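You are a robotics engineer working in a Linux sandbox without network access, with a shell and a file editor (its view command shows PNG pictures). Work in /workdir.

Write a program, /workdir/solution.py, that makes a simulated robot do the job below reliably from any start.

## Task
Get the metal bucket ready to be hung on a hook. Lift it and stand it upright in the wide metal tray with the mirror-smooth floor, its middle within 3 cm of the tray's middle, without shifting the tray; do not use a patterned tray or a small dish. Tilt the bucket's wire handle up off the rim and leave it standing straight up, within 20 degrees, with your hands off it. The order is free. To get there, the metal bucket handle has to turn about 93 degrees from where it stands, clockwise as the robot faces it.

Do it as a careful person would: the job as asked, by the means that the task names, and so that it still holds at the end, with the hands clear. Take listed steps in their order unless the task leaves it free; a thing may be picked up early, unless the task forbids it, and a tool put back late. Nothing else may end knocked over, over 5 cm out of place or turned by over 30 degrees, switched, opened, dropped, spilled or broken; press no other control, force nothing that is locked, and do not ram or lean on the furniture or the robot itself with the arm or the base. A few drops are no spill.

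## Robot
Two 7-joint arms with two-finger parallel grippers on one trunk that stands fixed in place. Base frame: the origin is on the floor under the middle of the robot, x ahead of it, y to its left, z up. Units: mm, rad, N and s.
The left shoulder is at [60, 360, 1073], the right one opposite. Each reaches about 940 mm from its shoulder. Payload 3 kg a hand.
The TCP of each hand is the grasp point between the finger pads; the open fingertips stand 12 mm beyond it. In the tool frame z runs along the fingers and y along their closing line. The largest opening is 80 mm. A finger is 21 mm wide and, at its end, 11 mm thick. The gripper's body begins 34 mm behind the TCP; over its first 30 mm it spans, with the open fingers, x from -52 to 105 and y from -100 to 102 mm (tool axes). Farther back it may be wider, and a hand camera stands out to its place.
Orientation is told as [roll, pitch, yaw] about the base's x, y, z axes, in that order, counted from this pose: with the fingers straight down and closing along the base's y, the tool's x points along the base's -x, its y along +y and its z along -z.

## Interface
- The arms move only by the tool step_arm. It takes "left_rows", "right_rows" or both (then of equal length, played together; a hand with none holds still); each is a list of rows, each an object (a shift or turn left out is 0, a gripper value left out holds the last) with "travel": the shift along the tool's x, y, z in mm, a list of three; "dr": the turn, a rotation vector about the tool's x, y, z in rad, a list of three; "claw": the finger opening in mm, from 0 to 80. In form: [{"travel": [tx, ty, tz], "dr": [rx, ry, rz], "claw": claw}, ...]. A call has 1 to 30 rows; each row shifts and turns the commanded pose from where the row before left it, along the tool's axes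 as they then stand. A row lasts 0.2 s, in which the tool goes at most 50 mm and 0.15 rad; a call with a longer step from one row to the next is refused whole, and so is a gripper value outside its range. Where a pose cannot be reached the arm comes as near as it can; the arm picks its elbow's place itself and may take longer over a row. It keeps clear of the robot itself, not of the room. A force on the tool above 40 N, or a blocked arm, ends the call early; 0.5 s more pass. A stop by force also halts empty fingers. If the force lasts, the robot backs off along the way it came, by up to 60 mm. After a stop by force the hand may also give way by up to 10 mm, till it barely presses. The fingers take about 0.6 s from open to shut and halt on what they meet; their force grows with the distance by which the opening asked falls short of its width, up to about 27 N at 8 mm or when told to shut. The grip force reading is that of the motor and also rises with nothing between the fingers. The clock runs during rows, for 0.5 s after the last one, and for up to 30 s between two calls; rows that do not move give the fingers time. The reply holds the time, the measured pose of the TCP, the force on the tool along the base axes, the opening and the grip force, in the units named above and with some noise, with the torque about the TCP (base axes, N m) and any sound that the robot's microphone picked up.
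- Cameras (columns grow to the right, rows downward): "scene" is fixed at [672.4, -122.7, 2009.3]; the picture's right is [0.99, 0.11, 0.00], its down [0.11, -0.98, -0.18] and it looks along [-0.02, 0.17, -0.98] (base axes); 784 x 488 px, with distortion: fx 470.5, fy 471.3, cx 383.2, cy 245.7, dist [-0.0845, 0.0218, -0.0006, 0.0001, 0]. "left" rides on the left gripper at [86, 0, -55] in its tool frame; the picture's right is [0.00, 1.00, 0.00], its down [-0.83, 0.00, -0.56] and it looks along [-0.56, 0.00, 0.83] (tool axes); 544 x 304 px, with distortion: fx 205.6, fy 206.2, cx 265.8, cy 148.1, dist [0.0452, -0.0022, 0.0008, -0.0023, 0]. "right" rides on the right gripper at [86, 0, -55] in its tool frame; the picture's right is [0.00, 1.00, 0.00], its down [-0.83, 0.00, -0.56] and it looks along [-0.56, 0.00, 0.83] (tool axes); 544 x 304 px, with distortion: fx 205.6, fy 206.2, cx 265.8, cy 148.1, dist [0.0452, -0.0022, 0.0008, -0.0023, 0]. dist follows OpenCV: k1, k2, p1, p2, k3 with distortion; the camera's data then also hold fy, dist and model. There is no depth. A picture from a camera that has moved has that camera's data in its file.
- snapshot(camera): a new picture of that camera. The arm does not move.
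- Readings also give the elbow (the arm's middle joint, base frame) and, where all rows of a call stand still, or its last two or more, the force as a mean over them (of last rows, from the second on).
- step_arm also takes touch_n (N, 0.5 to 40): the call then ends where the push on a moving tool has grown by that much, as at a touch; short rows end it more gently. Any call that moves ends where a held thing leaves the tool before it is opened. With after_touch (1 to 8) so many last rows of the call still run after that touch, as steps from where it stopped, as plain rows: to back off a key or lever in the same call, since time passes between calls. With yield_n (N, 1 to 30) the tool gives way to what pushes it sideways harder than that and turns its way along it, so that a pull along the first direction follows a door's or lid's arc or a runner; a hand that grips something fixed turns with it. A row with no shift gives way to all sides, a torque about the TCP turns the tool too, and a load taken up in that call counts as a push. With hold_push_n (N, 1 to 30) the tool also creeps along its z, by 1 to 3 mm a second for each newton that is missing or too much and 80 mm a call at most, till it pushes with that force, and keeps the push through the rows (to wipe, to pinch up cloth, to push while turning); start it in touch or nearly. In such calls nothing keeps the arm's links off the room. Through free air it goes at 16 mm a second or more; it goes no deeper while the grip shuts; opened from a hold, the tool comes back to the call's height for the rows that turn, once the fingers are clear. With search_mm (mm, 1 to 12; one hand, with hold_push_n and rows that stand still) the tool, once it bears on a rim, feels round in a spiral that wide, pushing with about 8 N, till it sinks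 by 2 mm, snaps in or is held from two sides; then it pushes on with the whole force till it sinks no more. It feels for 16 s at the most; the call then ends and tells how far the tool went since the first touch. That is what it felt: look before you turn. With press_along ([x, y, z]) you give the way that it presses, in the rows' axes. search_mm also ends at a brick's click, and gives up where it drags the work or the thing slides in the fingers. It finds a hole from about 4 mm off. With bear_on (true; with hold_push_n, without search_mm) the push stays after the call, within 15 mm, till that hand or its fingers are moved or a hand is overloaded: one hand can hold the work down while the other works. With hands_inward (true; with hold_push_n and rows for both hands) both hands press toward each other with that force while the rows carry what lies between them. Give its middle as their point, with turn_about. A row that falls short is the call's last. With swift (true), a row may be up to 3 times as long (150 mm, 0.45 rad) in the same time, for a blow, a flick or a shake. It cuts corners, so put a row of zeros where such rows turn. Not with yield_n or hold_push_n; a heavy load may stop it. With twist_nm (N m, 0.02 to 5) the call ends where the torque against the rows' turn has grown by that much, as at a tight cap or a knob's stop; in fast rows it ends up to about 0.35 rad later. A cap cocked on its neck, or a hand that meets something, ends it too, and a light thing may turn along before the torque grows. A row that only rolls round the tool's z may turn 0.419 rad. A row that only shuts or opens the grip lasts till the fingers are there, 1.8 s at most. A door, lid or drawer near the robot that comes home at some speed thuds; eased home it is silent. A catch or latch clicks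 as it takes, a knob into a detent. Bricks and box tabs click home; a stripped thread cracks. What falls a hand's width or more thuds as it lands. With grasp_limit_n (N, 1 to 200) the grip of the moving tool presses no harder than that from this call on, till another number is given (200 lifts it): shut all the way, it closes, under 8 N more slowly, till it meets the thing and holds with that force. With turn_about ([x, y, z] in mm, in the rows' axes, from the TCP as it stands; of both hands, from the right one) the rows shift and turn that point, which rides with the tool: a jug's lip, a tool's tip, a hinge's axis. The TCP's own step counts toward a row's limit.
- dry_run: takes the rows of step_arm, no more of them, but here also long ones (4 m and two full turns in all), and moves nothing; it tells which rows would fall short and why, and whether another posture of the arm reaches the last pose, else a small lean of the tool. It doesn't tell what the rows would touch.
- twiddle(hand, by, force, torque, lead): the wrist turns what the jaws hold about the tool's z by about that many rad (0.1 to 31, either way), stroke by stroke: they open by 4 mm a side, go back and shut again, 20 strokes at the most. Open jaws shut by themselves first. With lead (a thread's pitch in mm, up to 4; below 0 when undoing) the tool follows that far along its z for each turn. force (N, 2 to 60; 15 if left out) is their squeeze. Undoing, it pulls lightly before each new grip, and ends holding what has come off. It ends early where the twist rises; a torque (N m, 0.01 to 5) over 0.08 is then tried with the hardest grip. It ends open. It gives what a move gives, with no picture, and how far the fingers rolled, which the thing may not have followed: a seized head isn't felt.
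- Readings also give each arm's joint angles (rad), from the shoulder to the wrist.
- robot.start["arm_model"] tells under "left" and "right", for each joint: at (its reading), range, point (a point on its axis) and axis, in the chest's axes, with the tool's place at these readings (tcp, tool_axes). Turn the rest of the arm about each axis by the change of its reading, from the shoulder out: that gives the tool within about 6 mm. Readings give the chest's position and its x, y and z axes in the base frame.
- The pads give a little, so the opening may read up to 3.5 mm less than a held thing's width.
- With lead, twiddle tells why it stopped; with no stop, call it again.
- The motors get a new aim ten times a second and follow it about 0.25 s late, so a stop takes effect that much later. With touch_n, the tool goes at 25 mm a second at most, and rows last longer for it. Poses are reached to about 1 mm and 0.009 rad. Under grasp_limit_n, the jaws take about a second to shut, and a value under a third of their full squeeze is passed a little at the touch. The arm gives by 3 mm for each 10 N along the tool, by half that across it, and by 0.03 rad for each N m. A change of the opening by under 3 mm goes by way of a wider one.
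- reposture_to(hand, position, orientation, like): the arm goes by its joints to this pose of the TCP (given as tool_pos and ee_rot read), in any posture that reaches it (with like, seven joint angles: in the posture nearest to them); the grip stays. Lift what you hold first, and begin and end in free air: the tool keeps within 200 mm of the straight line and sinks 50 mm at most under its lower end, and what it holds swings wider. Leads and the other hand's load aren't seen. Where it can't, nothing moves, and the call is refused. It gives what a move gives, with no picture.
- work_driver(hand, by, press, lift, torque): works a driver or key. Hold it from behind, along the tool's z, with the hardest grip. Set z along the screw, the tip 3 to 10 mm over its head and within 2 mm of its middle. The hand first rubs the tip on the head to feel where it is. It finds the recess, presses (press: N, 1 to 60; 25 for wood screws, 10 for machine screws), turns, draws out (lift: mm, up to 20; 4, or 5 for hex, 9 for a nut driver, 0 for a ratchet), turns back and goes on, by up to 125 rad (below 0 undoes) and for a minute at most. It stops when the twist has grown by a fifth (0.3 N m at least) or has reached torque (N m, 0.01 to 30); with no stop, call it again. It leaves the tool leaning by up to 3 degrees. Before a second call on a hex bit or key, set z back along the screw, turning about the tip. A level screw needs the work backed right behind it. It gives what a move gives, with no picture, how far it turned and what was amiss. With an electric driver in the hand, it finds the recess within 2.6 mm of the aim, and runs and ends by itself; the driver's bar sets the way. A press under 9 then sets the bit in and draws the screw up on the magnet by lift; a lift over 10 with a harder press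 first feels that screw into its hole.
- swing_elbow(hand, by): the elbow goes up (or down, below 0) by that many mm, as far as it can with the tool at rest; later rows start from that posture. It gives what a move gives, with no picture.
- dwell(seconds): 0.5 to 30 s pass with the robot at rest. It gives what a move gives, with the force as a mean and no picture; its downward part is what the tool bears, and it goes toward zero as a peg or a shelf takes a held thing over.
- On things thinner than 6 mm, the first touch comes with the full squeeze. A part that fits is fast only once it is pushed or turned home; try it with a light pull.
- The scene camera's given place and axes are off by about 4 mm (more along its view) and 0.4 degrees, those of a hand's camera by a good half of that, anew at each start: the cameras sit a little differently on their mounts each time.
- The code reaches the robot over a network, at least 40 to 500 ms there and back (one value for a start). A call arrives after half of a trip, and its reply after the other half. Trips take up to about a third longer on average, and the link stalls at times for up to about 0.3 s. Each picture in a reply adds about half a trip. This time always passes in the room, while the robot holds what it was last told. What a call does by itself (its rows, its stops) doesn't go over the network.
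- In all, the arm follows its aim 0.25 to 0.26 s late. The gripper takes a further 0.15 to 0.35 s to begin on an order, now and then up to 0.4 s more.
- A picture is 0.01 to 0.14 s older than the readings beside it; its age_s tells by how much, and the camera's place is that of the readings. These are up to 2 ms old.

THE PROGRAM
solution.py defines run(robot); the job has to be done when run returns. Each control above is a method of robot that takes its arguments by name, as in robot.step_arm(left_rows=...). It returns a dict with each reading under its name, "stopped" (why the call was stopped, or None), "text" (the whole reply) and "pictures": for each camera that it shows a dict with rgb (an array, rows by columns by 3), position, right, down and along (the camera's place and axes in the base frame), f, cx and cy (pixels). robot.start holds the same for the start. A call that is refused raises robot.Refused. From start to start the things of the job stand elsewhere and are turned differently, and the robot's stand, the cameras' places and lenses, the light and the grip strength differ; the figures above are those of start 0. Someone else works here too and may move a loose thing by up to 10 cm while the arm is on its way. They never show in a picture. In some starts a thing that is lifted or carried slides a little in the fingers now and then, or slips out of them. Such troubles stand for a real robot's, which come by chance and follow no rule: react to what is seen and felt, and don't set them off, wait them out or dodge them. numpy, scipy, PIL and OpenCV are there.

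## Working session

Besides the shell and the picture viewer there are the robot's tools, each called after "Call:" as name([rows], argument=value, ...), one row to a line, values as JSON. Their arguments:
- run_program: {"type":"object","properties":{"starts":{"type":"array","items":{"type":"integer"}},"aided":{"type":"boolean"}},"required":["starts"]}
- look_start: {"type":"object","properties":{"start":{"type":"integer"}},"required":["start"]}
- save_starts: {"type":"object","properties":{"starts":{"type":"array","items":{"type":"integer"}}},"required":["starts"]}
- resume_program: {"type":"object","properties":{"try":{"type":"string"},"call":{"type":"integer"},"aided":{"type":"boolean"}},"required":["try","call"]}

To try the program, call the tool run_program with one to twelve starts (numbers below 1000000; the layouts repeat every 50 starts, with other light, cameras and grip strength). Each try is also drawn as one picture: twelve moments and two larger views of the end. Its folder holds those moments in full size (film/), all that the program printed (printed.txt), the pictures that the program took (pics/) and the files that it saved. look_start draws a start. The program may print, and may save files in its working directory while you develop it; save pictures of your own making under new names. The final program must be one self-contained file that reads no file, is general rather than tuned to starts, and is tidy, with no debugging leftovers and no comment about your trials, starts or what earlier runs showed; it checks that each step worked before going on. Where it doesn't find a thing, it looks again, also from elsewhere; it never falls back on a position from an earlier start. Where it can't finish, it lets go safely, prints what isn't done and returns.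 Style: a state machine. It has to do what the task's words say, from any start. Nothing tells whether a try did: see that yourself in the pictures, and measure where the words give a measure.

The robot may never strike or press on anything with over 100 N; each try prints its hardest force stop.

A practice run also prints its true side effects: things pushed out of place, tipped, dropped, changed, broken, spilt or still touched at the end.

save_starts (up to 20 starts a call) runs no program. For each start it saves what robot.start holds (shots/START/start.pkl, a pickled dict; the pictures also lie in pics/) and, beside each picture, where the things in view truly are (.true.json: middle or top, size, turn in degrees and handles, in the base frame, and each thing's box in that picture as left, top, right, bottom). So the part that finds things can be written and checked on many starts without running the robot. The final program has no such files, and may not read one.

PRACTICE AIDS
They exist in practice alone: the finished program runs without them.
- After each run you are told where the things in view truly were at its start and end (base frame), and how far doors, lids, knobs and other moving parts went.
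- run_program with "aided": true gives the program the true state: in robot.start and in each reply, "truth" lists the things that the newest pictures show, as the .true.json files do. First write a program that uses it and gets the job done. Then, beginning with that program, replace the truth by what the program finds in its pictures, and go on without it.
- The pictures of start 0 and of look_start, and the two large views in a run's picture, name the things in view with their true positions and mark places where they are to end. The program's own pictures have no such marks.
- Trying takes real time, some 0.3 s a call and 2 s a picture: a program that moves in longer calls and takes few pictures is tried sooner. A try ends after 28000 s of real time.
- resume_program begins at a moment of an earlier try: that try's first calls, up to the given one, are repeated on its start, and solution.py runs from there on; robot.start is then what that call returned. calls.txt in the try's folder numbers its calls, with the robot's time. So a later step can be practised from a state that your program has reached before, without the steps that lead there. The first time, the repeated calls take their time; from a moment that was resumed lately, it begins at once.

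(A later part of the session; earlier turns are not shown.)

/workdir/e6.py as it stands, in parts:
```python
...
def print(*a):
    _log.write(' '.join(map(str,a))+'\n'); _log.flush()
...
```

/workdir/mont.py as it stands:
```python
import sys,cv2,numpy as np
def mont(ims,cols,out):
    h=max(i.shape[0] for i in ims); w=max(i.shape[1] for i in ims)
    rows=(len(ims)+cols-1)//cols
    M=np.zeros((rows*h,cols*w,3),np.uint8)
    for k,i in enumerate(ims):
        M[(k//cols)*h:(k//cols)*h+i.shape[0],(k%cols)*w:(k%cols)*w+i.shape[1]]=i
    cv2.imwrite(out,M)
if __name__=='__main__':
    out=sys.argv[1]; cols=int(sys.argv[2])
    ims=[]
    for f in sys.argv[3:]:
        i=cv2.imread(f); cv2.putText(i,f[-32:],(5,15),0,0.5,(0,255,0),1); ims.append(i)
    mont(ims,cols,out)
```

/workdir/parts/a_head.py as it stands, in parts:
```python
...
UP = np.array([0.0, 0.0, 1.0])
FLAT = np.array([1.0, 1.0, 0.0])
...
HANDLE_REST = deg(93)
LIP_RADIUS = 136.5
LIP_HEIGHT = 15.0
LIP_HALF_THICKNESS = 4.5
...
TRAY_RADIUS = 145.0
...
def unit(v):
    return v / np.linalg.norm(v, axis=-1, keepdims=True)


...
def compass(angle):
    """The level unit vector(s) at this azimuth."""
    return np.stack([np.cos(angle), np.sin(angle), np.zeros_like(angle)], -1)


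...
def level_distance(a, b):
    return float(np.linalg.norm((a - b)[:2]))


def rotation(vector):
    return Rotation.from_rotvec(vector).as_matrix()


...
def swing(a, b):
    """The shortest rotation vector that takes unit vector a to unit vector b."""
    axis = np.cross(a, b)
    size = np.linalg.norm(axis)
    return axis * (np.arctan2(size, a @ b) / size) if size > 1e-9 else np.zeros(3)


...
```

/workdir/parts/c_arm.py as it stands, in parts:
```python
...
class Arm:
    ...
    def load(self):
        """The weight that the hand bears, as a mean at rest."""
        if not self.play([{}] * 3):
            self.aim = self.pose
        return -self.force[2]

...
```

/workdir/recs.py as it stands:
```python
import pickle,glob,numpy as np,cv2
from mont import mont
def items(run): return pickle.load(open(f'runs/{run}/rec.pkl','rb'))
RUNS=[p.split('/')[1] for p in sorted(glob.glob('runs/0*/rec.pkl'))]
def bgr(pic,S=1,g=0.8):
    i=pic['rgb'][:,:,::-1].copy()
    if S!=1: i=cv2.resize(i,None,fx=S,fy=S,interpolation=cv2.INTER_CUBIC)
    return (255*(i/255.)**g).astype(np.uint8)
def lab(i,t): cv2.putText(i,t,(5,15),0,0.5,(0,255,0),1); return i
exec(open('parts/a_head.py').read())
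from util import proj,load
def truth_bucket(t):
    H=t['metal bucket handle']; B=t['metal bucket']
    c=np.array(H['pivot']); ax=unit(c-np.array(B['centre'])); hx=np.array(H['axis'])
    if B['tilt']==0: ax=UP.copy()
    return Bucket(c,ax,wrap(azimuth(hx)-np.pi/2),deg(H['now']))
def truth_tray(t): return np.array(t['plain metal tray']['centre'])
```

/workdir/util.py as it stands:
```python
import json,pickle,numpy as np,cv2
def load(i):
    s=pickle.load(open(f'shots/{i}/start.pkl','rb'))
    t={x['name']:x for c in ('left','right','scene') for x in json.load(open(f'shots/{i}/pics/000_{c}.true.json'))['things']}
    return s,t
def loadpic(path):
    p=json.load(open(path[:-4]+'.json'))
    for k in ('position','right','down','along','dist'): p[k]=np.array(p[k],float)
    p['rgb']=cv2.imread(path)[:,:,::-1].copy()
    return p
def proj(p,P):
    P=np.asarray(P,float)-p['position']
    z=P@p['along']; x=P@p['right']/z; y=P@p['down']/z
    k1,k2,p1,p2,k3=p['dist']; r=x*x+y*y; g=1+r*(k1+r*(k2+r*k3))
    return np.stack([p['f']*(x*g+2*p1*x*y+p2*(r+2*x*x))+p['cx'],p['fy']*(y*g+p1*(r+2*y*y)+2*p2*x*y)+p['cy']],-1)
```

View /workdir/v/a.png

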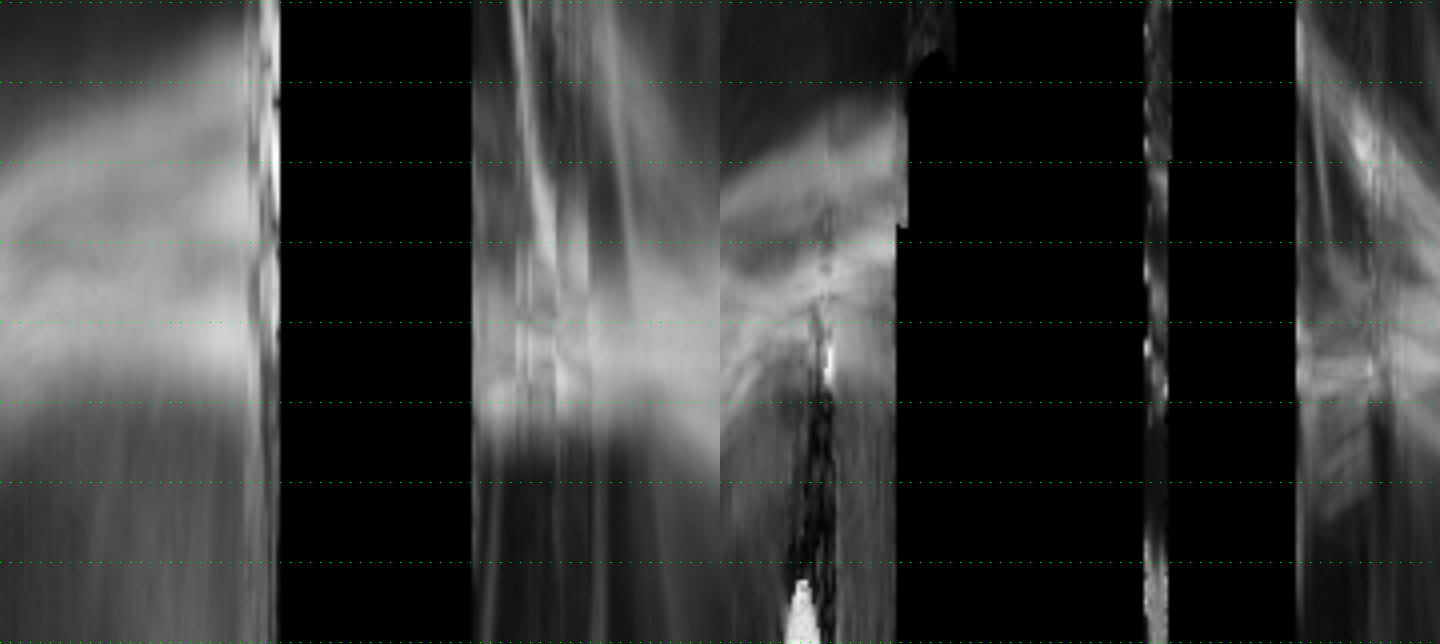

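```bash
cd /workdir && sed -i 's/^LIP_RADIUS = 136.5/LIP_RADIUS = 138.0/; s/^LIP_HEIGHT = 15.0/LIP_HEIGHT = 18.0/; /^LIP_HALF_THICKNESS/d' parts/a_head.py && cat > parts/b_vision.py <<'E'


# -------------------------------------------------------------------- vision

class Picture:
    """A camera's picture, read at points of the room."""

    def __init__(self, data):
        self.eye = np.array(data["position"], float)
        self.axes = np.array([data["right"], data["down"], data["along"]], float)
        self.focal = np.array([data["f"], data["fy"]], float)
        self.centre = np.array([data["cx"], data["cy"]], float)
        self.distortion = data["dist"]
        self.colour = cv2.GaussianBlur(np.log(data["rgb"].astype(np.float32) + 12), (0, 0), 0.6)

    def pixel_size(self, points):
        """How many mm one pixel covers at these points."""
        return np.maximum((points - self.eye) @ self.axes[2], 20.0) / self.focal[0]

    def read(self, points):
        """The log colour at a 2-D array of points, and which of them are in view."""
        x, y, z = np.moveaxis((points - self.eye) @ self.axes.T, -1, 0)
        x, y = x / np.maximum(z, 1.0), y / np.maximum(z, 1.0)
        k1, k2, p1, p2, k3 = self.distortion
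        r2 = np.minimum(x * x + y * y, 4.0)
        gain = 1 + r2 * (k1 + r2 * (k2 + r2 * k3))
        bent = np.stack([x * gain + 2 * p1 * x * y + p2 * (r2 + 2 * x * x),
                         y * gain + 2 * p2 * x * y + p1 * (r2 + 2 * y * y)], -1)
        pixels = (bent * self.focal + self.centre).astype(np.float32)
        limit = np.array(self.colour.shape[1::-1]) - 2
        seen = (z > 20) & (r2 < 4.0) & np.all((pixels > 1) & (pixels < limit), -1)
        colour = cv2.remap(self.colour, np.clip(pixels, -1, limit + 2).astype(np.float32), None,
                           cv2.INTER_CUBIC, borderMode=cv2.BORDER_REPLICATE)
        return colour, seen


def find_rings(picture, around, span, radius, count):
    """Likely centres of level rings of this radius, within `span` of a point and at its height."""
    cell = 3.0
    margin = int(radius / cell) + 3
    ticks = np.arange(-int(span / cell) - margin, int(span / cell) + margin + 1) * cell
    grid = around + np.stack(np.broadcast_arrays(ticks[None], ticks[:, None], 0.0), -1)
    colour, seen = picture.read(grid)
    dy, dx = np.gradient(cv2.GaussianBlur(colour, (0, 0), 0.8), axis=(0, 1))
    slope = dx + 1j * dy
    direction = seen * (slope ** 2).sum(-1) / ((abs(slope) ** 2).sum(-1) + 0.002)
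    ticks = np.arange(-margin, margin + 1) * cell
    offset = ticks[None] + 1j * ticks[:, None]
    ring = np.exp(-0.5 * ((abs(offset) - radius) / 3.0) ** 2)
    ring /= ring.sum()
    radial = ring * np.exp(2j * np.angle(offset))
    votes = cv2.filter2D(direction.real, -1, radial.real) + cv2.filter2D(direction.imag, -1, radial.imag)
    votes /= np.sqrt(np.maximum(cv2.filter2D(seen.astype(np.float32), -1, ring), 0.3))
    inner = np.s_[margin:-margin, margin:-margin]
    votes, grid = votes[inner], grid[inner]
    peaks = votes == ndimage.maximum_filter(votes, 15)
    best = np.argsort(-votes[peaks])[:count]
    return list(zip(grid[peaks][best], votes[peaks][best]))


def disc_looks(picture, centre, radius):
    """The roughness and the colourfulness of a level disc, as medians."""
    ticks = np.arange(-radius, radius, 1.5 * picture.pixel_size(centre))
    offset = np.stack(np.broadcast_arrays(ticks[None], ticks[:, None], 0.0), -1)
    colour, seen = picture.read(centre + offset)
    inside = seen & (np.linalg.norm(offset, axis=-1) < radius)
    if inside.sum() < 20:
        return np.inf, np.inf
    grey = colour.mean(-1)
    return (float(np.median(abs(grey - cv2.blur(grey, (3, 3)))[inside])),
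            float(np.median(np.ptp(colour, axis=-1)[inside])))
E
cat > t1.py <<'E'
from recs import *
import time
exec(open('parts/b_vision.py').read())
for i in range(40):
    s,t=load(i); p=Picture(s['pictures']['scene']); b=truth_bucket(t); T=truth_tray(t)
    t0=time.time()
    rb=find_rings(p,np.array([750,0,1010.]),750,LIP_RADIUS-2,4); rt=find_rings(p,np.array([750,0,780.]),750,TRAY_RADIUS-2,4)
    print(i,'B',' '.join(f"[{'*' if level_distance(c,b.pivot)<25 else ''}{level_distance(c,b.pivot):.0f} {v:.2f} r{disc_looks(p,c,110)[0]*1000:.0f}]" for c,v in rb),
      ' T',' '.join(f"[{'*' if level_distance(c,T)<25 else ''}{level_distance(c,T):.0f} {v:.2f} r{disc_looks(p,c-UP*25,90)[0]*1000:.0f}]" for c,v in rt))
print(time.time()-t0)
E
python3 t1.py
```

```text
0 B [*11 0.86 r6] [495 0.55 r23] [504 0.52 r27] [345 0.51 r22]  T [*9 0.80 r5] [426 0.46 r5] [473 0.46 r5] [929 0.37 r25]
1 B [*6 0.62 r6] [466 0.50 r27] [538 0.47 r55] [475 0.42 r57]  T [*7 0.58 r8] [530 0.40 r8] [556 0.38 r7] [573 0.37 r6]
2 B [*3 0.84 r6] [501 0.54 r8] [395 0.46 r59] [960 0.42 r1]  T [*9 0.80 r1] [598 0.61 r6] [620 0.50 r5] [492 0.39 r12]
3 B [*4 0.87 r5] [392 0.45 r35] [829 0.42 r1] [509 0.41 r51]  T [*4 0.81 r11] [468 0.48 r6] [460 0.42 r5] [572 0.41 r1]
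4 B [*5 0.73 r8] [672 0.62 r31] [507 0.56 r4] [411 0.49 r44]  T [*6 0.82 r27] [445 0.44 r17] [494 0.43 r7] [886 0.42 r3]
5 B [*8 0.79 r6] [443 0.57 r33] [389 0.48 r34] [427 0.48 r31]  T [*11 0.84 r17] [563 0.45 r1] [534 0.44 r5] [501 0.40 r6]
6 B [*2 0.75 r5] [494 0.49 r27] [393 0.46 r28] [462 0.43 r25]  T [*4 0.80 r10] [445 0.41 r5] [858 0.40 r19] [898 0.38 r20]
7 B [*7 0.89 r7] [947 0.50 r1] [507 0.47 r2] [511 0.46 r2]  T [*2 0.83 r1] [607 0.56 r6] [583 0.50 r5] [617 0.50 r5]
8 B [*7 0.82 r6] [467 0.58 r52] [427 0.56 r38] [435 0.52 r43]  T [*6 0.84 r28] [843 0.46 r39] [535 0.44 r5] [980 0.41 r19]
9 B [*6 0.85 r8] [499 0.58 r30] [475 0.55 r1] [459 0.52 r32]  T [*4 0.84 r1] [38 0.64 r1] [565 0.55 r7] [834 0.46 r26]
10 B [*6 0.83 r7] [827 0.49 r1] [371 0.46 r1] [373 0.44 r1]  T [*8 0.81 r0] [31 0.72 r0] [481 0.54 r7] [439 0.54 r7]
11 B [*1 0.82 r7] [391 0.56 r3] [877 0.43 r1] [350 0.38 r5]  T [*7 0.85 r1] [469 0.57 r6] [508 0.55 r6] [539 0.43 r13]
12 B [*1 0.88 r7] [810 0.46 r0] [337 0.45 r1] [328 0.45 r1]  T [*6 0.84 r0] [391 0.58 r6] [418 0.58 r6] [586 0.45 r17]
13 B [*2 0.84 r6] [477 0.51 r46] [263 0.35 r1] [525 0.35 r38]  T [*4 0.67 r0] [36 0.48 r1] [274 0.47 r8] [42 0.41 r1]
14 B [*2 0.77 r6] [531 0.59 r19] [520 0.51 r23] [427 0.46 r41]  T [*3 0.77 r21] [889 0.49 r18] [498 0.43 r7] [1003 0.41 r16]
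15 B [*4 0.76 r9] [549 0.53 r28] [578 0.52 r30] [565 0.51 r34]  T [*2 0.80 r14] [519 0.48 r9] [506 0.44 r9] [893 0.43 r30]
16 B [*8 0.85 r6] [473 0.51 r36] [465 0.48 r35] [420 0.46 r40]  T [*8 0.80 r0] [348 0.50 r6] [359 0.41 r6] [915 0.37 r38]
17 B [*9 0.83 r5] [412 0.55 r15] [435 0.50 r36] [486 0.37 r36]  T [*7 0.83 r1] [501 0.56 r5] [503 0.44 r5] [785 0.41 r38]
18 B [*10 0.82 r6] [420 0.53 r41] [407 0.52 r36] [1187 0.52 r40]  T [*9 0.80 r18] [807 0.44 r40] [822 0.41 r38] [576 0.40 r5]
19 B [*3 0.85 r5] [879 0.47 r0] [416 0.45 r1] [422 0.43 r1]  T [*1 0.80 r0] [26 0.69 r0] [502 0.56 r5] [541 0.54 r5]
20 B [*4 0.79 r7] [518 0.61 r11] [1010 0.45 r1] [476 0.38 r10]  T [*11 0.84 r2] [*21 0.71 r3] [637 0.52 r7] [609 0.51 r7]
21 B [*7 0.78 r7] [522 0.61 r2] [399 0.52 r37] [564 0.50 r2]  T [*4 0.78 r25] [463 0.48 r7] [883 0.45 r1] [841 0.41 r2]
22 B [*8 0.75 r9] [526 0.61 r32] [661 0.59 r33] [453 0.43 r59]  T [*11 0.73 r13] [880 0.55 r29] [533 0.43 r9] [1015 0.39 r22]
23 B [*8 0.80 r8] [411 0.54 r27] [567 0.50 r49] [853 0.43 r4]  T [*8 0.76 r5] [492 0.45 r7] [477 0.44 r7] [506 0.41 r7]
24 B [*2 0.78 r9] [368 0.47 r8] [871 0.44 r1] [360 0.41 r8]  T [*7 0.85 r1] [429 0.54 r8] [476 0.53 r8] [649 0.37 r6]
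25 B [*3 0.86 r6] [514 0.56 r11] [443 0.49 r63] [388 0.36 r47]  T [*3 0.82 r1] [609 0.48 r6] [791 0.40 r64] [648 0.40 r6]
26 B [*2 0.71 r8] [538 0.53 r60] [502 0.50 r56] [480 0.46 r61]  T [*0 0.80 r3] [615 0.46 r8] [577 0.37 r8] [838 0.35 r65]
27 B [*7 0.81 r5] [287 0.55 r40] [588 0.49 r36] [541 0.47 r38]  T [*10 0.77 r12] [367 0.42 r5] [359 0.40 r4] [833 0.38 r38]
28 B [*7 0.90 r8] [491 0.56 r27] [947 0.52 r1] [398 0.40 r42]  T [*8 0.84 r11] [*22 0.73 r13] [575 0.52 r8] [620 0.52 r7]
29 B [*10 0.74 r5] [370 0.47 r26] [562 0.46 r30] [506 0.42 r30]  T [*12 0.73 r7] [51 0.40 r31] [869 0.40 r27] [914 0.36 r26]
30 B [*9 0.78 r6] [371 0.54 r29] [358 0.50 r34] [524 0.43 r33]  T [*2 0.76 r24] [914 0.44 r29] [588 0.41 r5] [1016 0.39 r22]
31 B [*4 0.74 r6] [457 0.57 r37] [340 0.51 r48] [493 0.50 r35]  T [*7 0.82 r12] [851 0.53 r33] [408 0.43 r7] [889 0.39 r31]
32 B [*14 0.66 r7] [557 0.57 r55] [508 0.52 r30] [500 0.46 r59]  T [*6 0.77 r7] [589 0.41 r7] [616 0.41 r8] [828 0.37 r56]
33 B [*9 0.78 r6] [520 0.55 r22] [520 0.54 r37] [526 0.52 r37]  T [*12 0.81 r5] [595 0.44 r5] [548 0.42 r1] [869 0.40 r35]
34 B [*2 0.89 r4] [525 0.60 r19] [393 0.51 r41] [377 0.37 r37]  T [*3 0.84 r7] [623 0.44 r4] [779 0.41 r39] [811 0.40 r36]
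35 B [*8 0.71 r9] [573 0.60 r23] [517 0.59 r32] [546 0.54 r32]  T [*12 0.77 r43] [804 0.56 r30] [732 0.38 r38] [845 0.38 r30]
36 B [*3 0.78 r6] [493 0.51 r24] [494 0.47 r27] [433 0.45 r59]  T [*3 0.81 r9] [27 0.69 r19] [588 0.53 r6] [630 0.38 r6]
37 B [*2 0.77 r6] [446 0.52 r2] [905 0.44 r1] [437 0.44 r2]  T [*5 0.86 r1] [537 0.59 r5] [545 0.44 r12] [698 0.37 r10]
38 B [*11 0.89 r6] [415 0.47 r3] [408 0.46 r75] [487 0.45 r45]  T [*11 0.73 r1] [500 0.57 r5] [520 0.53 r6] [807 0.44 r99]
39 B [*7 0.88 r6] [305 0.52 r1] [715 0.46 r1] [291 0.44 r1]  T [*12 0.78 r1] [356 0.56 r5] [339 0.54 r4] [868 0.29 r2]
0.7014005184173584
```

```bash
cd /workdir && python3 - <<'E'
from recs import *
exec(open('parts/b_vision.py').read())
import collections
R=collections.defaultdict(list)
for i in range(40):
    s,t=load(i)
    for k,v in t.items():
        if 'centre' in v: R[k].append(v['centre']+v.get('size',[0,0,0]))
for k,v in R.items():
    v=np.array(v); print(k,len(v),v.min(0),v.max(0))
ims=[]
for i in (4,8,30,35,21,18,5,14,0,3,7,22):
    s,t=load(i); p=s['pictures']['scene']
    for k,v in t.items():
        if 'tray' in k and 'stand' not in k:
            c=np.array(v['centre']); g=np.arange(-170,170,1.7); P=c+np.stack(np.broadcast_arrays(g[None],-g[:,None],-10.),-1)
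            uv=proj(p,P).astype(np.float32); ims.append(lab(cv2.remap(bgr(p),uv[...,0],uv[...,1],cv2.INTER_CUBIC),f'{i} {k[:20]}'))
mont(ims,8,'v/a.png')
E
```

```text
metal bucket 40 [626.   8. 880. 280. 276. 260.] [831. 379. 884. 280. 276. 260.]
plain metal tray 40 [ 604. -300.  765.  291.  291.   30.] [ 804. -178.  765.  291.  291.   30.]
metal bucket handle 40 [556.  15. 985.   0.   0.   0.] [889. 404. 991.   0.   0.   0.]
```

View /workdir/v/a.png

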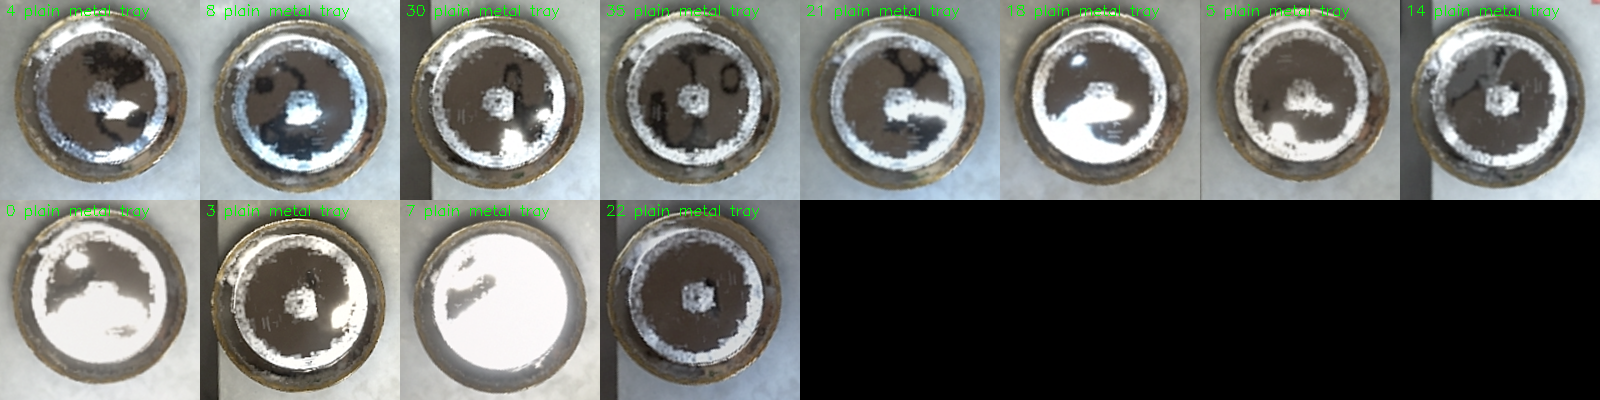

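```bash
cd /workdir && python3 - <<'E'
from recs import *
exec(open('parts/b_vision.py').read())
def rough(picture,centre,r0,r1,q):
    ticks = np.arange(-r1, r1, picture.pixel_size(centre))
    offset = np.stack(np.broadcast_arrays(ticks[None], ticks[:, None], 0.0), -1)
    colour, seen = picture.read(centre + offset); r=np.linalg.norm(offset, axis=-1)
    inside = seen & (r < r1)&(r>r0)
    if inside.sum()<20: return 9
    grey = colour.mean(-1)
    g=np.hypot(*np.gradient(grey))
    return np.quantile(g[inside],q)
ims=[];P=[];O=[]
for i in range(40):
    s,t=load(i); p=Picture(s['pictures']['scene']); T=truth_tray(t); b=truth_bucket(t)
    rt=find_rings(p,np.array([800,0,780.]),1100,TRAY_RADIUS-2,6)
    for c,v in rt:
        d=level_distance(c,T); r=rough(p,c-UP*25,35,75,.3)
        if d<15: P.append((round(v,2),round(r*1000)))
        elif d>100 and v>.45:
            O.append((round(v,2),round(r*1000),i,c[:2].astype(int).tolist()))
            if v>.5 and level_distance(c,b.pivot)>150:
                g=np.arange(-170,170,1.7); Q=c+np.stack(np.broadcast_arrays(g[None],-g[:,None],-10.),-1)
                uv=proj(s['pictures']['scene'],Q).astype(np.float32); ims.append(lab(cv2.remap(bgr(s['pictures']['scene']),uv[...,0],uv[...,1],cv2.INTER_CUBIC),f'{i} {v:.2f} r{r*1000:.0f} {c[0]:.0f},{c[1]:.0f}'))
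print([(float(a),b) for a,b in P]); print([(float(o[0]),)+o[1:] for o in sorted(O,reverse=True)[:40]])
mont(ims[:48],8,'v/a.png')
E
```

```text
[(0.7900000214576721, 2), (0.5799999833106995, 5), (0.8100000023841858, 1), (0.8100000023841858, 9), (0.8299999833106995, 11), (0.8299999833106995, 10), (0.8100000023841858, 6), (0.8299999833106995, 1), (0.8399999737739563, 13), (0.8399999737739563, 1), (0.8100000023841858, 0), (0.8500000238418579, 1), (0.8399999737739563, 0), (0.6700000166893005, 0), (0.7599999904632568, 10), (0.800000011920929, 5), (0.800000011920929, 0), (0.8299999833106995, 1), (0.800000011920929, 9), (0.800000011920929, 0), (0.8399999737739563, 1), (0.7699999809265137, 12), (0.7300000190734863, 8), (0.7599999904632568, 2), (0.8500000238418579, 1), (0.8199999928474426, 1), (0.7900000214576721, 1), (0.7699999809265137, 10), (0.8399999737739563, 12), (0.7300000190734863, 6), (0.7599999904632568, 10), (0.8100000023841858, 7), (0.7699999809265137, 1), (0.800000011920929, 1), (0.8500000238418579, 1), (0.7599999904632568, 14), (0.8100000023841858, 6), (0.8500000238418579, 1), (0.7400000095367432, 0), (0.7799999713897705, 0)]
[(0.800000011920929, 42, 21, [764, 885]), (0.7900000214576721, 82, 2, [827, 831]), (0.7900000214576721, 58, 15, [821, 828]), (0.7799999713897705, 61, 22, [764, 795]), (0.7599999904632568, 42, 4, [818, 780]), (0.75, 49, 30, [809, 822]), (0.75, 43, 1, [779, 873]), (0.7400000095367432, 49, 26, [875, 780]), (0.7400000095367432, 43, 17, [815, 783]), (0.7200000286102295, 57, 25, [824, 777]), (0.7200000286102295, 45, 31, [869, 828]), (0.7200000286102295, 33, 18, [821, 840]), (0.7099999785423279, 50, 32, [812, 825]), (0.699999988079071, 64, 38, [776, 891]), (0.699999988079071, 24, 5, [770, 789]), (0.6899999976158142, 25, 6, [776, 882]), (0.6800000071525574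, 35, 35, [815, 786]), (0.6700000166893005, 50, 8, [821, 864]), (0.6600000262260437, 46, 34, [770, 831]), (0.6600000262260437, 43, 14, [773, 834]), (0.6399999856948853, 43, 8, [1049, 1062]), (0.6200000047683716, 37, 15, [1058, 1014]), (0.6200000047683716, 26, 29, [818, 804]), (0.6100000143051147, 31, 18, [1601, -837]), (0.6100000143051147, 11, 2, [713, 348]), (0.6000000238418579, 22, 14, [1013, 1029]), (0.5899999737739563, 7, 37, [761, 249]), (0.5799999833106995, 74, 36, [821, 831]), (0.5799999833106995, 57, 7, [818, 873]), (0.5799999833106995, 9, 12, [806, 102]), (0.5799999833106995, 7, 12, [788, 126]), (0.5699999928474426, 36, 22, [995, 990]), (0.5699999928474426, 33, 30, [1040, 1023]), (0.5699999928474426, 8, 11, [728, 267]), (0.5699999928474426, 7, 38, [803, 282]), (0.5600000023841858, 31, 35, [1301, 348]), (0.5600000023841858, 9, 17, [737, 201]), (0.5600000023841858, 9, 7, [761, 405]), (0.5600000023841858, 8, 19, [728, 252]), (0.5600000023841858, 7, 39, [797, 36])]
```

View /workdir/v/a.png

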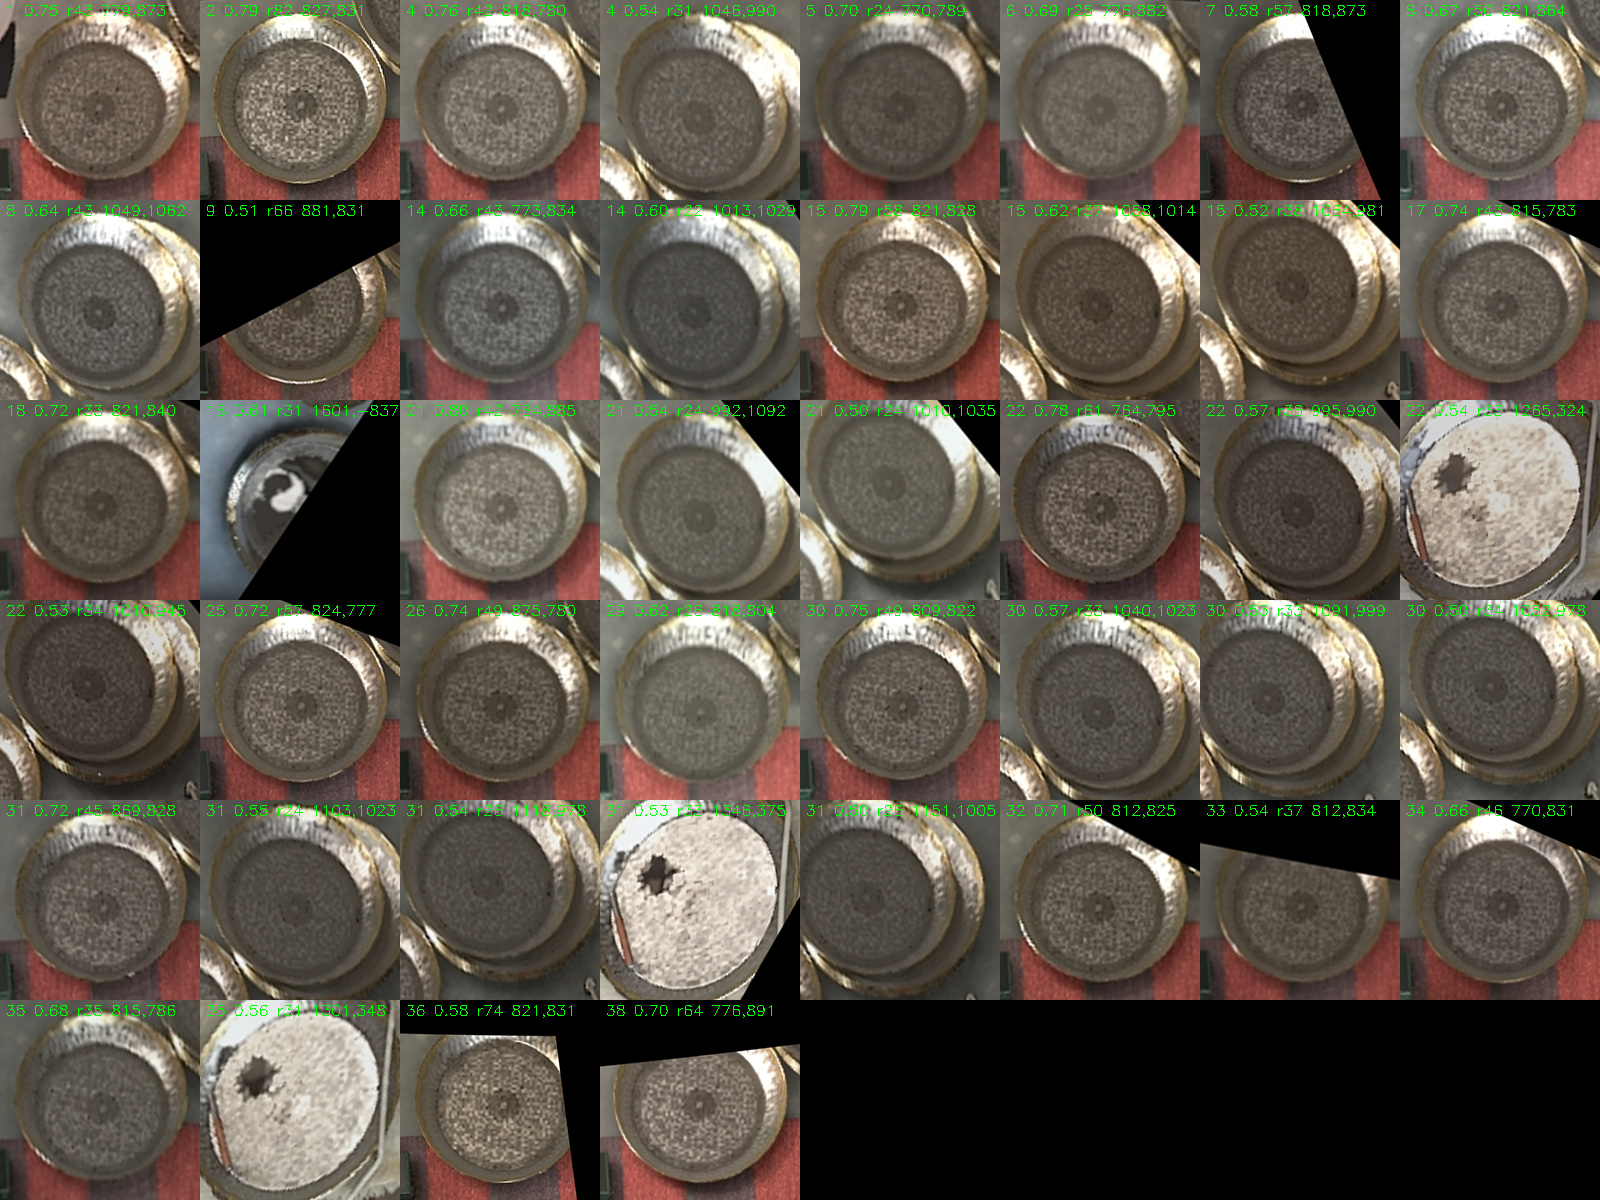

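```bash
cd /workdir && python3 - <<'E'
s=open('parts/b_vision.py').read()
s=s[:s.index('def disc_looks')]
s+='''def roughness(picture, centre, inner, outer):
    """How much the brightness changes from pixel to pixel on a level annulus."""
    ticks = np.arange(-outer, outer, picture.pixel_size(centre))
    offset = np.stack(np.broadcast_arrays(ticks[None], ticks[:, None], 0.0), -1)
    colour, seen = picture.read(centre + offset)
    radius = np.linalg.norm(offset, axis=-1)
    inside = seen & (radius > inner) & (radius < outer)
    if inside.sum() < 20:
        return np.inf
    return float(np.quantile(np.hypot(*np.gradient(colour.mean(-1)))[inside], 0.3))


def fit_rim(picture, centre, axis, radius, spread):
    """Move a circle onto the rim in the picture: its centre, its axis and how well it fits.

    `spread` tells how far the guess may be off: in x, y and z, and in tilt about x and y.
    A rim's upper outline is an edge with no parallel edge just beyond it.
    """
    random = np.random.default_rng(0)
    angles = np.linspace(0, 2 * np.pi, 180, endpoint=False)
    across = np.arange(-80, 81) / 4
    change, scatter = np.zeros(5), np.array(spread, float)
    for _ in range(2):
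        tilted = rotation(np.append(change[3:], 0)) @ axis
        spokes = compass(angles) @ rotation(swing(UP, tilted)).T * radius
        points = centre + change[:3] + spokes
        normal = unit(np.cross(np.cross(tilted, spokes), points - picture.eye))
        normal *= np.sign(normal @ tilted)[:, None]
        pixel = picture.pixel_size(points)[:, None]
        colour, seen = picture.read(points[:, None] + (normal * pixel)[:, None] * across[:, None])
        slope = ndimage.gaussian_filter1d(np.roll(colour, -2, 1) - np.roll(colour, 2, 1), 1.0, 0, mode="wrap")
        edge = np.linalg.norm(slope, axis=-1)
        edge = edge / (edge + SOFT)
        outline = (edge - BEYOND * np.roll(edge, -GAP, 1)) * seen * np.roll(seen, -GAP, 1)
        outline[:, :2] = outline[:, -GAP - 2:] = 0
        moves = np.hstack([normal, np.cross(spokes, normal)[:, :2]]) / pixel * 4
        origin = change
        for _ in range(6):
            trials = change + random.standard_normal((600, 5)) * scatter
            where = np.clip(np.rint((trials - origin) @ moves.T).astype(int) + 80, 0, 160)
            fits = outline[np.arange(len(angles)), where].sum(1) / max(seen[:, 80].sum(), 40)
            best = np.argsort(PRIOR * ((trials / spread) ** 2).sum(1) - fits)[:30]
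            change = trials[best].mean(0)
            scatter = 0.7 * trials[best].std(0) + 0.3 * scatter
    return centre + change[:3], rotation(np.append(change[3:], 0)) @ axis, float(fits[best].mean())
SOFT=0.1; BEYOND=0.7; GAP=10; PRIOR=0.005
'''
open('parts/b_vision.py','w').write(s)
E
cat > t2.py <<'E'
from recs import *
import time,sys
exec(open('parts/b_vision.py').read())
data=[]
for r in RUNS:
    for y in items(r):
        if y['cam']!='scene' and y['tag'] in ('inspect','prescoop','prepinch','final','hover'): data.append((r,y['cam'],y['tag'],Picture(y['pic']),truth_bucket(y['truth']),truth_tray(y['truth'])))
def ev(tags,cams,spread,verbose=False,noise=1):
    rg=np.random.default_rng(1); E=[]
    for r,c,tag,p,b,T in data:
        if tag not in tags or c not in cams: continue
        c0=b.pivot+b.axis*LIP_HEIGHT; g=c0+rg.standard_normal(3)*np.array(spread[:3])*.7*noise
        a0=b.axis if tag.startswith('pre') else UP
        cc,ax,sc=fit_rim(p,g,a0,LIP_RADIUS,spread)
        e=cc-c0; view=unit((c0-p.eye)*FLAT); fe=cc-ax*258-(c0-b.axis*258)
        E.append([e@view,e@np.cross(UP,view),e[2],np.degrees(np.linalg.norm(swing(ax,b.axis))),np.linalg.norm(fe[:2]),sc])
        if verbose: print(r,c,tag,np.round(E[-1],2))
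    E=np.array(E); print(tags,cams,len(E),'mean',E.mean(0).round(2),'sd',E.std(0).round(2),'max',abs(E).max(0).round(1),'minscore',E[:,-1].min().round(2))
if __name__=='__main__':
  t0=time.time()
  for SOFT,BEYOND,GAP in ((.1,.7,10),(.1,0,10),(.05,.7,10),(.2,.7,10),(.1,1,10),(.1,.7,14),(.1,.7,7)):
    print(SOFT,BEYOND,GAP)
    ev(('inspect',),('left',),[8,8,3,.03,.03]); ev(('inspect',),('right',),[8,8,3,.03,.03]); ev(('prescoop',),('right',),[5,5,2,.005,.005])
  print(time.time()-t0)
E
python3 t2.py
```

```text
0.1 0.7 10
('inspect',) ('left',) 38 mean [ 3.9   0.3  -0.89  1.18  3.76  0.56] sd [1.7  1.8  1.85 0.37 1.79 0.04] max [7.7 3.8 5.3 1.9 7.1 0.6] minscore 0.46
('inspect',) ('right',) 38 mean [ 2.94 -0.91 -0.98  0.62  3.73  0.59] sd [2.46 1.81 1.88 0.29 1.76 0.03] max [7.3 4.4 4.1 1.4 7.4 0.6] minscore 0.53
('prescoop',) ('right',) 14 mean [1.3  0.52 0.46 0.3  5.11 0.54] sd [5.42 2.92 1.51 0.11 4.66 0.09] max [17.1  8.9  3.2  0.5 20.3  0.7] minscore 0.3
0.1 0 10
('inspect',) ('left',) 38 mean [ 4.02  0.1  -2.13  1.22  4.84  0.8 ] sd [1.65 1.7  2.07 0.8  3.13 0.03] max [ 7.6  3.4  9.4  3.4 14.4  0.8] minscore 0.71
('inspect',) ('right',) 38 mean [ 2.99 -1.2  -1.76  0.65  3.32  0.79] sd [2.28 1.66 1.86 0.29 1.84 0.03] max [7.1 4.5 5.3 1.2 6.8 0.8] minscore 0.73
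('prescoop',) ('right',) 14 mean [ 1.24  0.61 -0.04  0.19  4.26  0.73] sd [5.28 2.84 1.43 0.09 4.36 0.07] max [16.8  7.9  3.   0.3 19.1  0.8] minscore 0.55
0.05 0.7 10
('inspect',) ('left',) 38 mean [ 3.57  0.16 -0.3   1.27  4.13  0.56] sd [1.83 1.68 1.79 0.42 2.01 0.04] max [7.  3.6 4.5 2.1 7.9 0.6] minscore 0.47
('inspect',) ('right',) 38 mean [ 3.16 -0.94 -0.87  0.6   4.04  0.6 ] sd [2.48 1.81 1.88 0.31 1.79 0.03] max [7.5 4.2 3.6 1.5 7.  0.6] minscore 0.52
('prescoop',) ('right',) 14 mean [ 2.77 -0.39  0.81  0.26  4.08  0.57] sd [1.86 1.83 1.41 0.13 1.88 0.05] max [5.3 3.8 3.4 0.5 8.6 0.7] minscore 0.5
0.2 0.7 10
('inspect',) ('left',) 38 mean [ 4.13  0.35 -1.3   1.12  3.61  0.52] sd [1.69 1.75 1.9  0.35 1.74 0.05] max [7.9 3.3 6.2 1.8 7.3 0.6] minscore 0.4
('inspect',) ('right',) 38 mean [ 2.73 -0.92 -1.1   0.62  3.64  0.54] sd [2.48 1.85 2.03 0.3  1.76 0.03] max [7.  4.4 4.3 1.4 6.8 0.6] minscore 0.49
('prescoop',) ('right',) 14 mean [1.37 0.44 0.36 0.32 5.26 0.48] sd [5.46 2.9  1.5  0.13 4.55 0.08] max [17.2  8.5  3.   0.5 19.8  0.6] minscore 0.26
0.1 1 10
('inspect',) ('left',) 38 mean [ 3.2   0.2  -0.47  1.27  3.99  0.46] sd [2.9  1.76 1.82 0.47 1.87 0.05] max [10.7  3.8  5.1  2.9  7.8  0.6] minscore 0.35
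('inspect',) ('right',) 38 mean [ 2.85 -0.77 -0.76  0.65  3.78  0.51] sd [2.47 1.82 1.94 0.32 1.75 0.04] max [7.3 4.2 3.8 1.5 7.6 0.6] minscore 0.41
('prescoop',) ('right',) 14 mean [1.35 0.53 0.63 0.3  5.34 0.46] sd [5.13 3.19 1.45 0.13 4.6  0.1 ] max [16.   9.9  3.3  0.5 20.4  0.6] minscore 0.19
0.1 0.7 14
('inspect',) ('left',) 38 mean [ 4.32  0.3  -1.76  1.13  3.68  0.58] sd [1.44 1.91 1.75 0.39 1.49 0.04] max [7.9 4.6 6.4 2.4 6.7 0.7] minscore 0.49
('inspect',) ('right',) 38 mean [ 2.94 -1.07 -1.59  0.65  3.5   0.62] sd [2.38 1.77 1.94 0.3  1.83 0.03] max [7.3 4.6 4.9 1.3 7.2 0.7] minscore 0.58
('prescoop',) ('right',) 14 mean [2.31 0.01 0.31 0.26 3.36 0.57] sd [2.02 2.09 1.52 0.11 1.65 0.07] max [4.9 4.  3.  0.5 6.1 0.7] minscore 0.45
0.1 0.7 7
('inspect',) ('left',) 38 mean [ 4.23  0.15 -0.25  0.98  4.33  0.51] sd [1.97 1.59 1.92 0.39 2.03 0.04] max [ 8.4  2.9  5.6  1.8 10.7  0.6] minscore 0.41
('inspect',) ('right',) 38 mean [ 2.8  -1.35 -0.73  0.62  3.65  0.55] sd [2.52 1.52 1.96 0.26 1.7  0.02] max [7.2 4.3 3.7 1.2 7.6 0.6] minscore 0.52
('prescoop',) ('right',) 14 mean [1.45 0.61 0.72 0.34 5.67 0.5 ] sd [5.43 2.78 1.4  0.13 4.27 0.07] max [17.   8.1  3.7  0.6 19.4  0.6] minscore 0.3
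19.797330141067505
```

```bash
cd /workdir && python3 - <<'E'
s=open('parts/b_vision.py').read()
s=s.replace('''    for _ in range(2):
        tilted''','''    for blur in BLURS:
        tilted''').replace('''        outline[:, :2] = outline[:, -GAP - 2:] = 0
''','''        outline[:, :2] = outline[:, -GAP - 2:] = 0
        outline = ndimage.gaussian_filter1d(outline, blur, 1)
''').replace("for _ in range(6):","for _ in range(ROUNDS):").replace("SOFT=0.1; BEYOND=0.7; GAP=10; PRIOR=0.005","SOFT=0.07; BEYOND=0.6; GAP=12; PRIOR=0.005; BLURS=(6,3,1); ROUNDS=4")
open('parts/b_vision.py','w').write(s)
E
cat > t3.py <<'E'
exec(open('t2.py').read().split("if __name__")[0])
for LIP_RADIUS,LIP_HEIGHT,BLURS in ((138,18,(6,3,1)),(137,18,(6,3,1)),(137,19,(6,3,1)),(136.5,18,(6,3,1)),(137,18,(10,4,1)),(137,18,(3,1))):
    print(LIP_RADIUS,LIP_HEIGHT,BLURS)
    ev(('inspect',),('left',),[8,8,3,.03,.03]); ev(('inspect',),('right',),[8,8,3,.03,.03]); ev(('prescoop',),('right',),[5,5,2,.005,.005]); ev(('prepinch',),('left',),[5,5,2,.005,.005])
E
python3 t3.py
```

```text
138 18 (6, 3, 1)
('inspect',) ('left',) 38 mean [ 4.04  0.24 -1.22  1.12  3.46  0.6 ] sd [1.6  1.83 1.78 0.34 1.64 0.04] max [7.8 3.7 5.9 1.9 6.7 0.7] minscore 0.52
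('inspect',) ('right',) 38 mean [ 2.66 -0.98 -1.02  0.62  3.33  0.64] sd [2.35 1.83 1.85 0.26 1.6  0.02] max [7.4 4.4 4.  1.3 6.6 0.7] minscore 0.58
('prescoop',) ('right',) 14 mean [ 2.7  -0.26  0.58  0.2   3.64  0.6 ] sd [1.82 1.98 1.38 0.1  1.82 0.06] max [5.1 3.9 3.  0.4 7.6 0.7] minscore 0.51
('prepinch',) ('left',) 26 mean [ 1.09 -0.64 -0.34  0.15  3.32  0.57] sd [3.1  1.85 1.84 0.08 2.01 0.04] max [7.2 3.8 4.4 0.3 7.8 0.6] minscore 0.49
137 18 (6, 3, 1)
('inspect',) ('left',) 38 mean [ 2.63  0.24 -0.24  0.99  3.55  0.61] sd [1.63 1.85 1.88 0.32 1.85 0.04] max [6.1 3.7 4.9 1.7 7.3 0.7] minscore 0.52
('inspect',) ('right',) 38 mean [ 1.08 -1.17  0.06  0.53  3.3   0.64] sd [2.33 1.72 1.81 0.26 1.4  0.02] max [6.2 4.4 4.7 1.3 5.7 0.7] minscore 0.59
('prescoop',) ('right',) 14 mean [0.9  0.03 1.22 0.23 2.67 0.59] sd [1.96 1.96 1.41 0.11 1.66 0.06] max [3.6 3.7 3.6 0.4 6.4 0.7] minscore 0.5
('prepinch',) ('left',) 26 mean [ 0.37 -1.02  0.19  0.15  2.84  0.57] sd [2.62 1.66 1.94 0.09 1.97 0.03] max [8.2 3.8 5.1 0.4 8.7 0.6] minscore 0.48
137 19 (6, 3, 1)
('inspect',) ('left',) 38 mean [ 2.23  0.31 -0.81  1.06  3.67  0.61] sd [1.59 1.8  1.84 0.32 1.88 0.04] max [5.9 3.7 5.6 1.8 7.8 0.7] minscore 0.52
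('inspect',) ('right',) 38 mean [ 0.79 -1.07 -0.65  0.57  3.41  0.64] sd [2.34 1.78 1.85 0.27 1.45 0.02] max [5.8 4.4 3.8 1.3 6.7 0.7] minscore 0.59
('prescoop',) ('right',) 14 mean [ 1.16 -0.25  0.34  0.19  2.72  0.6 ] sd [1.87 1.98 1.37 0.1  1.59 0.06] max [3.5 3.9 2.8 0.4 6.2 0.7] minscore 0.51
('prepinch',) ('left',) 26 mean [ 0.56 -0.95 -0.34  0.15  2.71  0.58] sd [2.21 1.53 1.71 0.08 1.51 0.03] max [5.  3.7 4.2 0.3 5.4 0.6] minscore 0.5
136.5 18 (6, 3, 1)
('inspect',) ('left',) 38 mean [1.9  0.24 0.29 0.93 3.66 0.61] sd [1.64 1.83 1.91 0.31 1.89 0.04] max [5.5 3.4 4.3 1.6 7.8 0.7] minscore 0.52
('inspect',) ('right',) 38 mean [ 0.29 -1.22  0.59  0.51  3.38  0.64] sd [2.31 1.69 1.78 0.26 1.39 0.02] max [5.5 4.4 5.4 1.2 6.2 0.7] minscore 0.59
('prescoop',) ('right',) 14 mean [ 0.63 -0.03  1.46  0.2   2.51  0.6 ] sd [1.8  1.96 1.37 0.11 1.54 0.06] max [3.  3.6 3.9 0.4 6.  0.7] minscore 0.51
('prepinch',) ('left',) 26 mean [-0.18 -1.12  0.55  0.16  2.84  0.57] sd [2.61 1.65 1.94 0.08 1.97 0.04] max [8.8 3.9 5.4 0.4 9.  0.6] minscore 0.48
137 18 (10, 4, 1)
('inspect',) ('left',) 38 mean [ 2.74  0.25 -0.31  0.97  3.63  0.6 ] sd [1.55 1.85 1.7  0.34 1.76 0.04] max [6.1 3.5 4.8 1.9 7.3 0.7] minscore 0.52
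('inspect',) ('right',) 38 mean [ 1.05 -1.2   0.11  0.53  3.38  0.64] sd [2.37 1.71 1.73 0.26 1.4  0.02] max [7.7 4.4 4.3 1.2 7.  0.7] minscore 0.59
('prescoop',) ('right',) 14 mean [0.89 0.11 1.24 0.21 2.66 0.58] sd [1.95 1.88 1.3  0.09 1.51 0.06] max [3.4 3.6 3.5 0.4 5.9 0.7] minscore 0.49
('prepinch',) ('left',) 26 mean [ 0.4  -1.12  0.21  0.14  2.89  0.57] sd [2.65 1.69 1.9  0.08 2.03 0.04] max [8.5 3.9 5.1 0.3 9.1 0.6] minscore 0.49
137 18 (3, 1)
('inspect',) ('left',) 38 mean [ 2.52  0.21 -0.1   1.03  3.61  0.61] sd [1.69 1.8  1.91 0.33 2.04 0.04] max [6.4 3.7 4.9 1.7 7.9 0.7] minscore 0.52
('inspect',) ('right',) 38 mean [ 1.24 -1.18 -0.08  0.52  3.31  0.64] sd [2.32 1.72 1.81 0.29 1.5  0.02] max [5.9 4.4 4.6 1.3 6.3 0.7] minscore 0.59
('prescoop',) ('right',) 14 mean [ 1.3  -0.16  1.08  0.27  2.9   0.61] sd [1.79 2.05 1.52 0.16 1.79 0.06] max [3.9 3.9 3.7 0.6 7.6 0.7] minscore 0.51
('prepinch',) ('left',) 26 mean [-0.02 -0.87  0.29  0.16  3.18  0.57] sd [3.07 1.78 1.87 0.08 2.11 0.04] max [8.5 3.9 5.1 0.4 9.2 0.6] minscore 0.48
```

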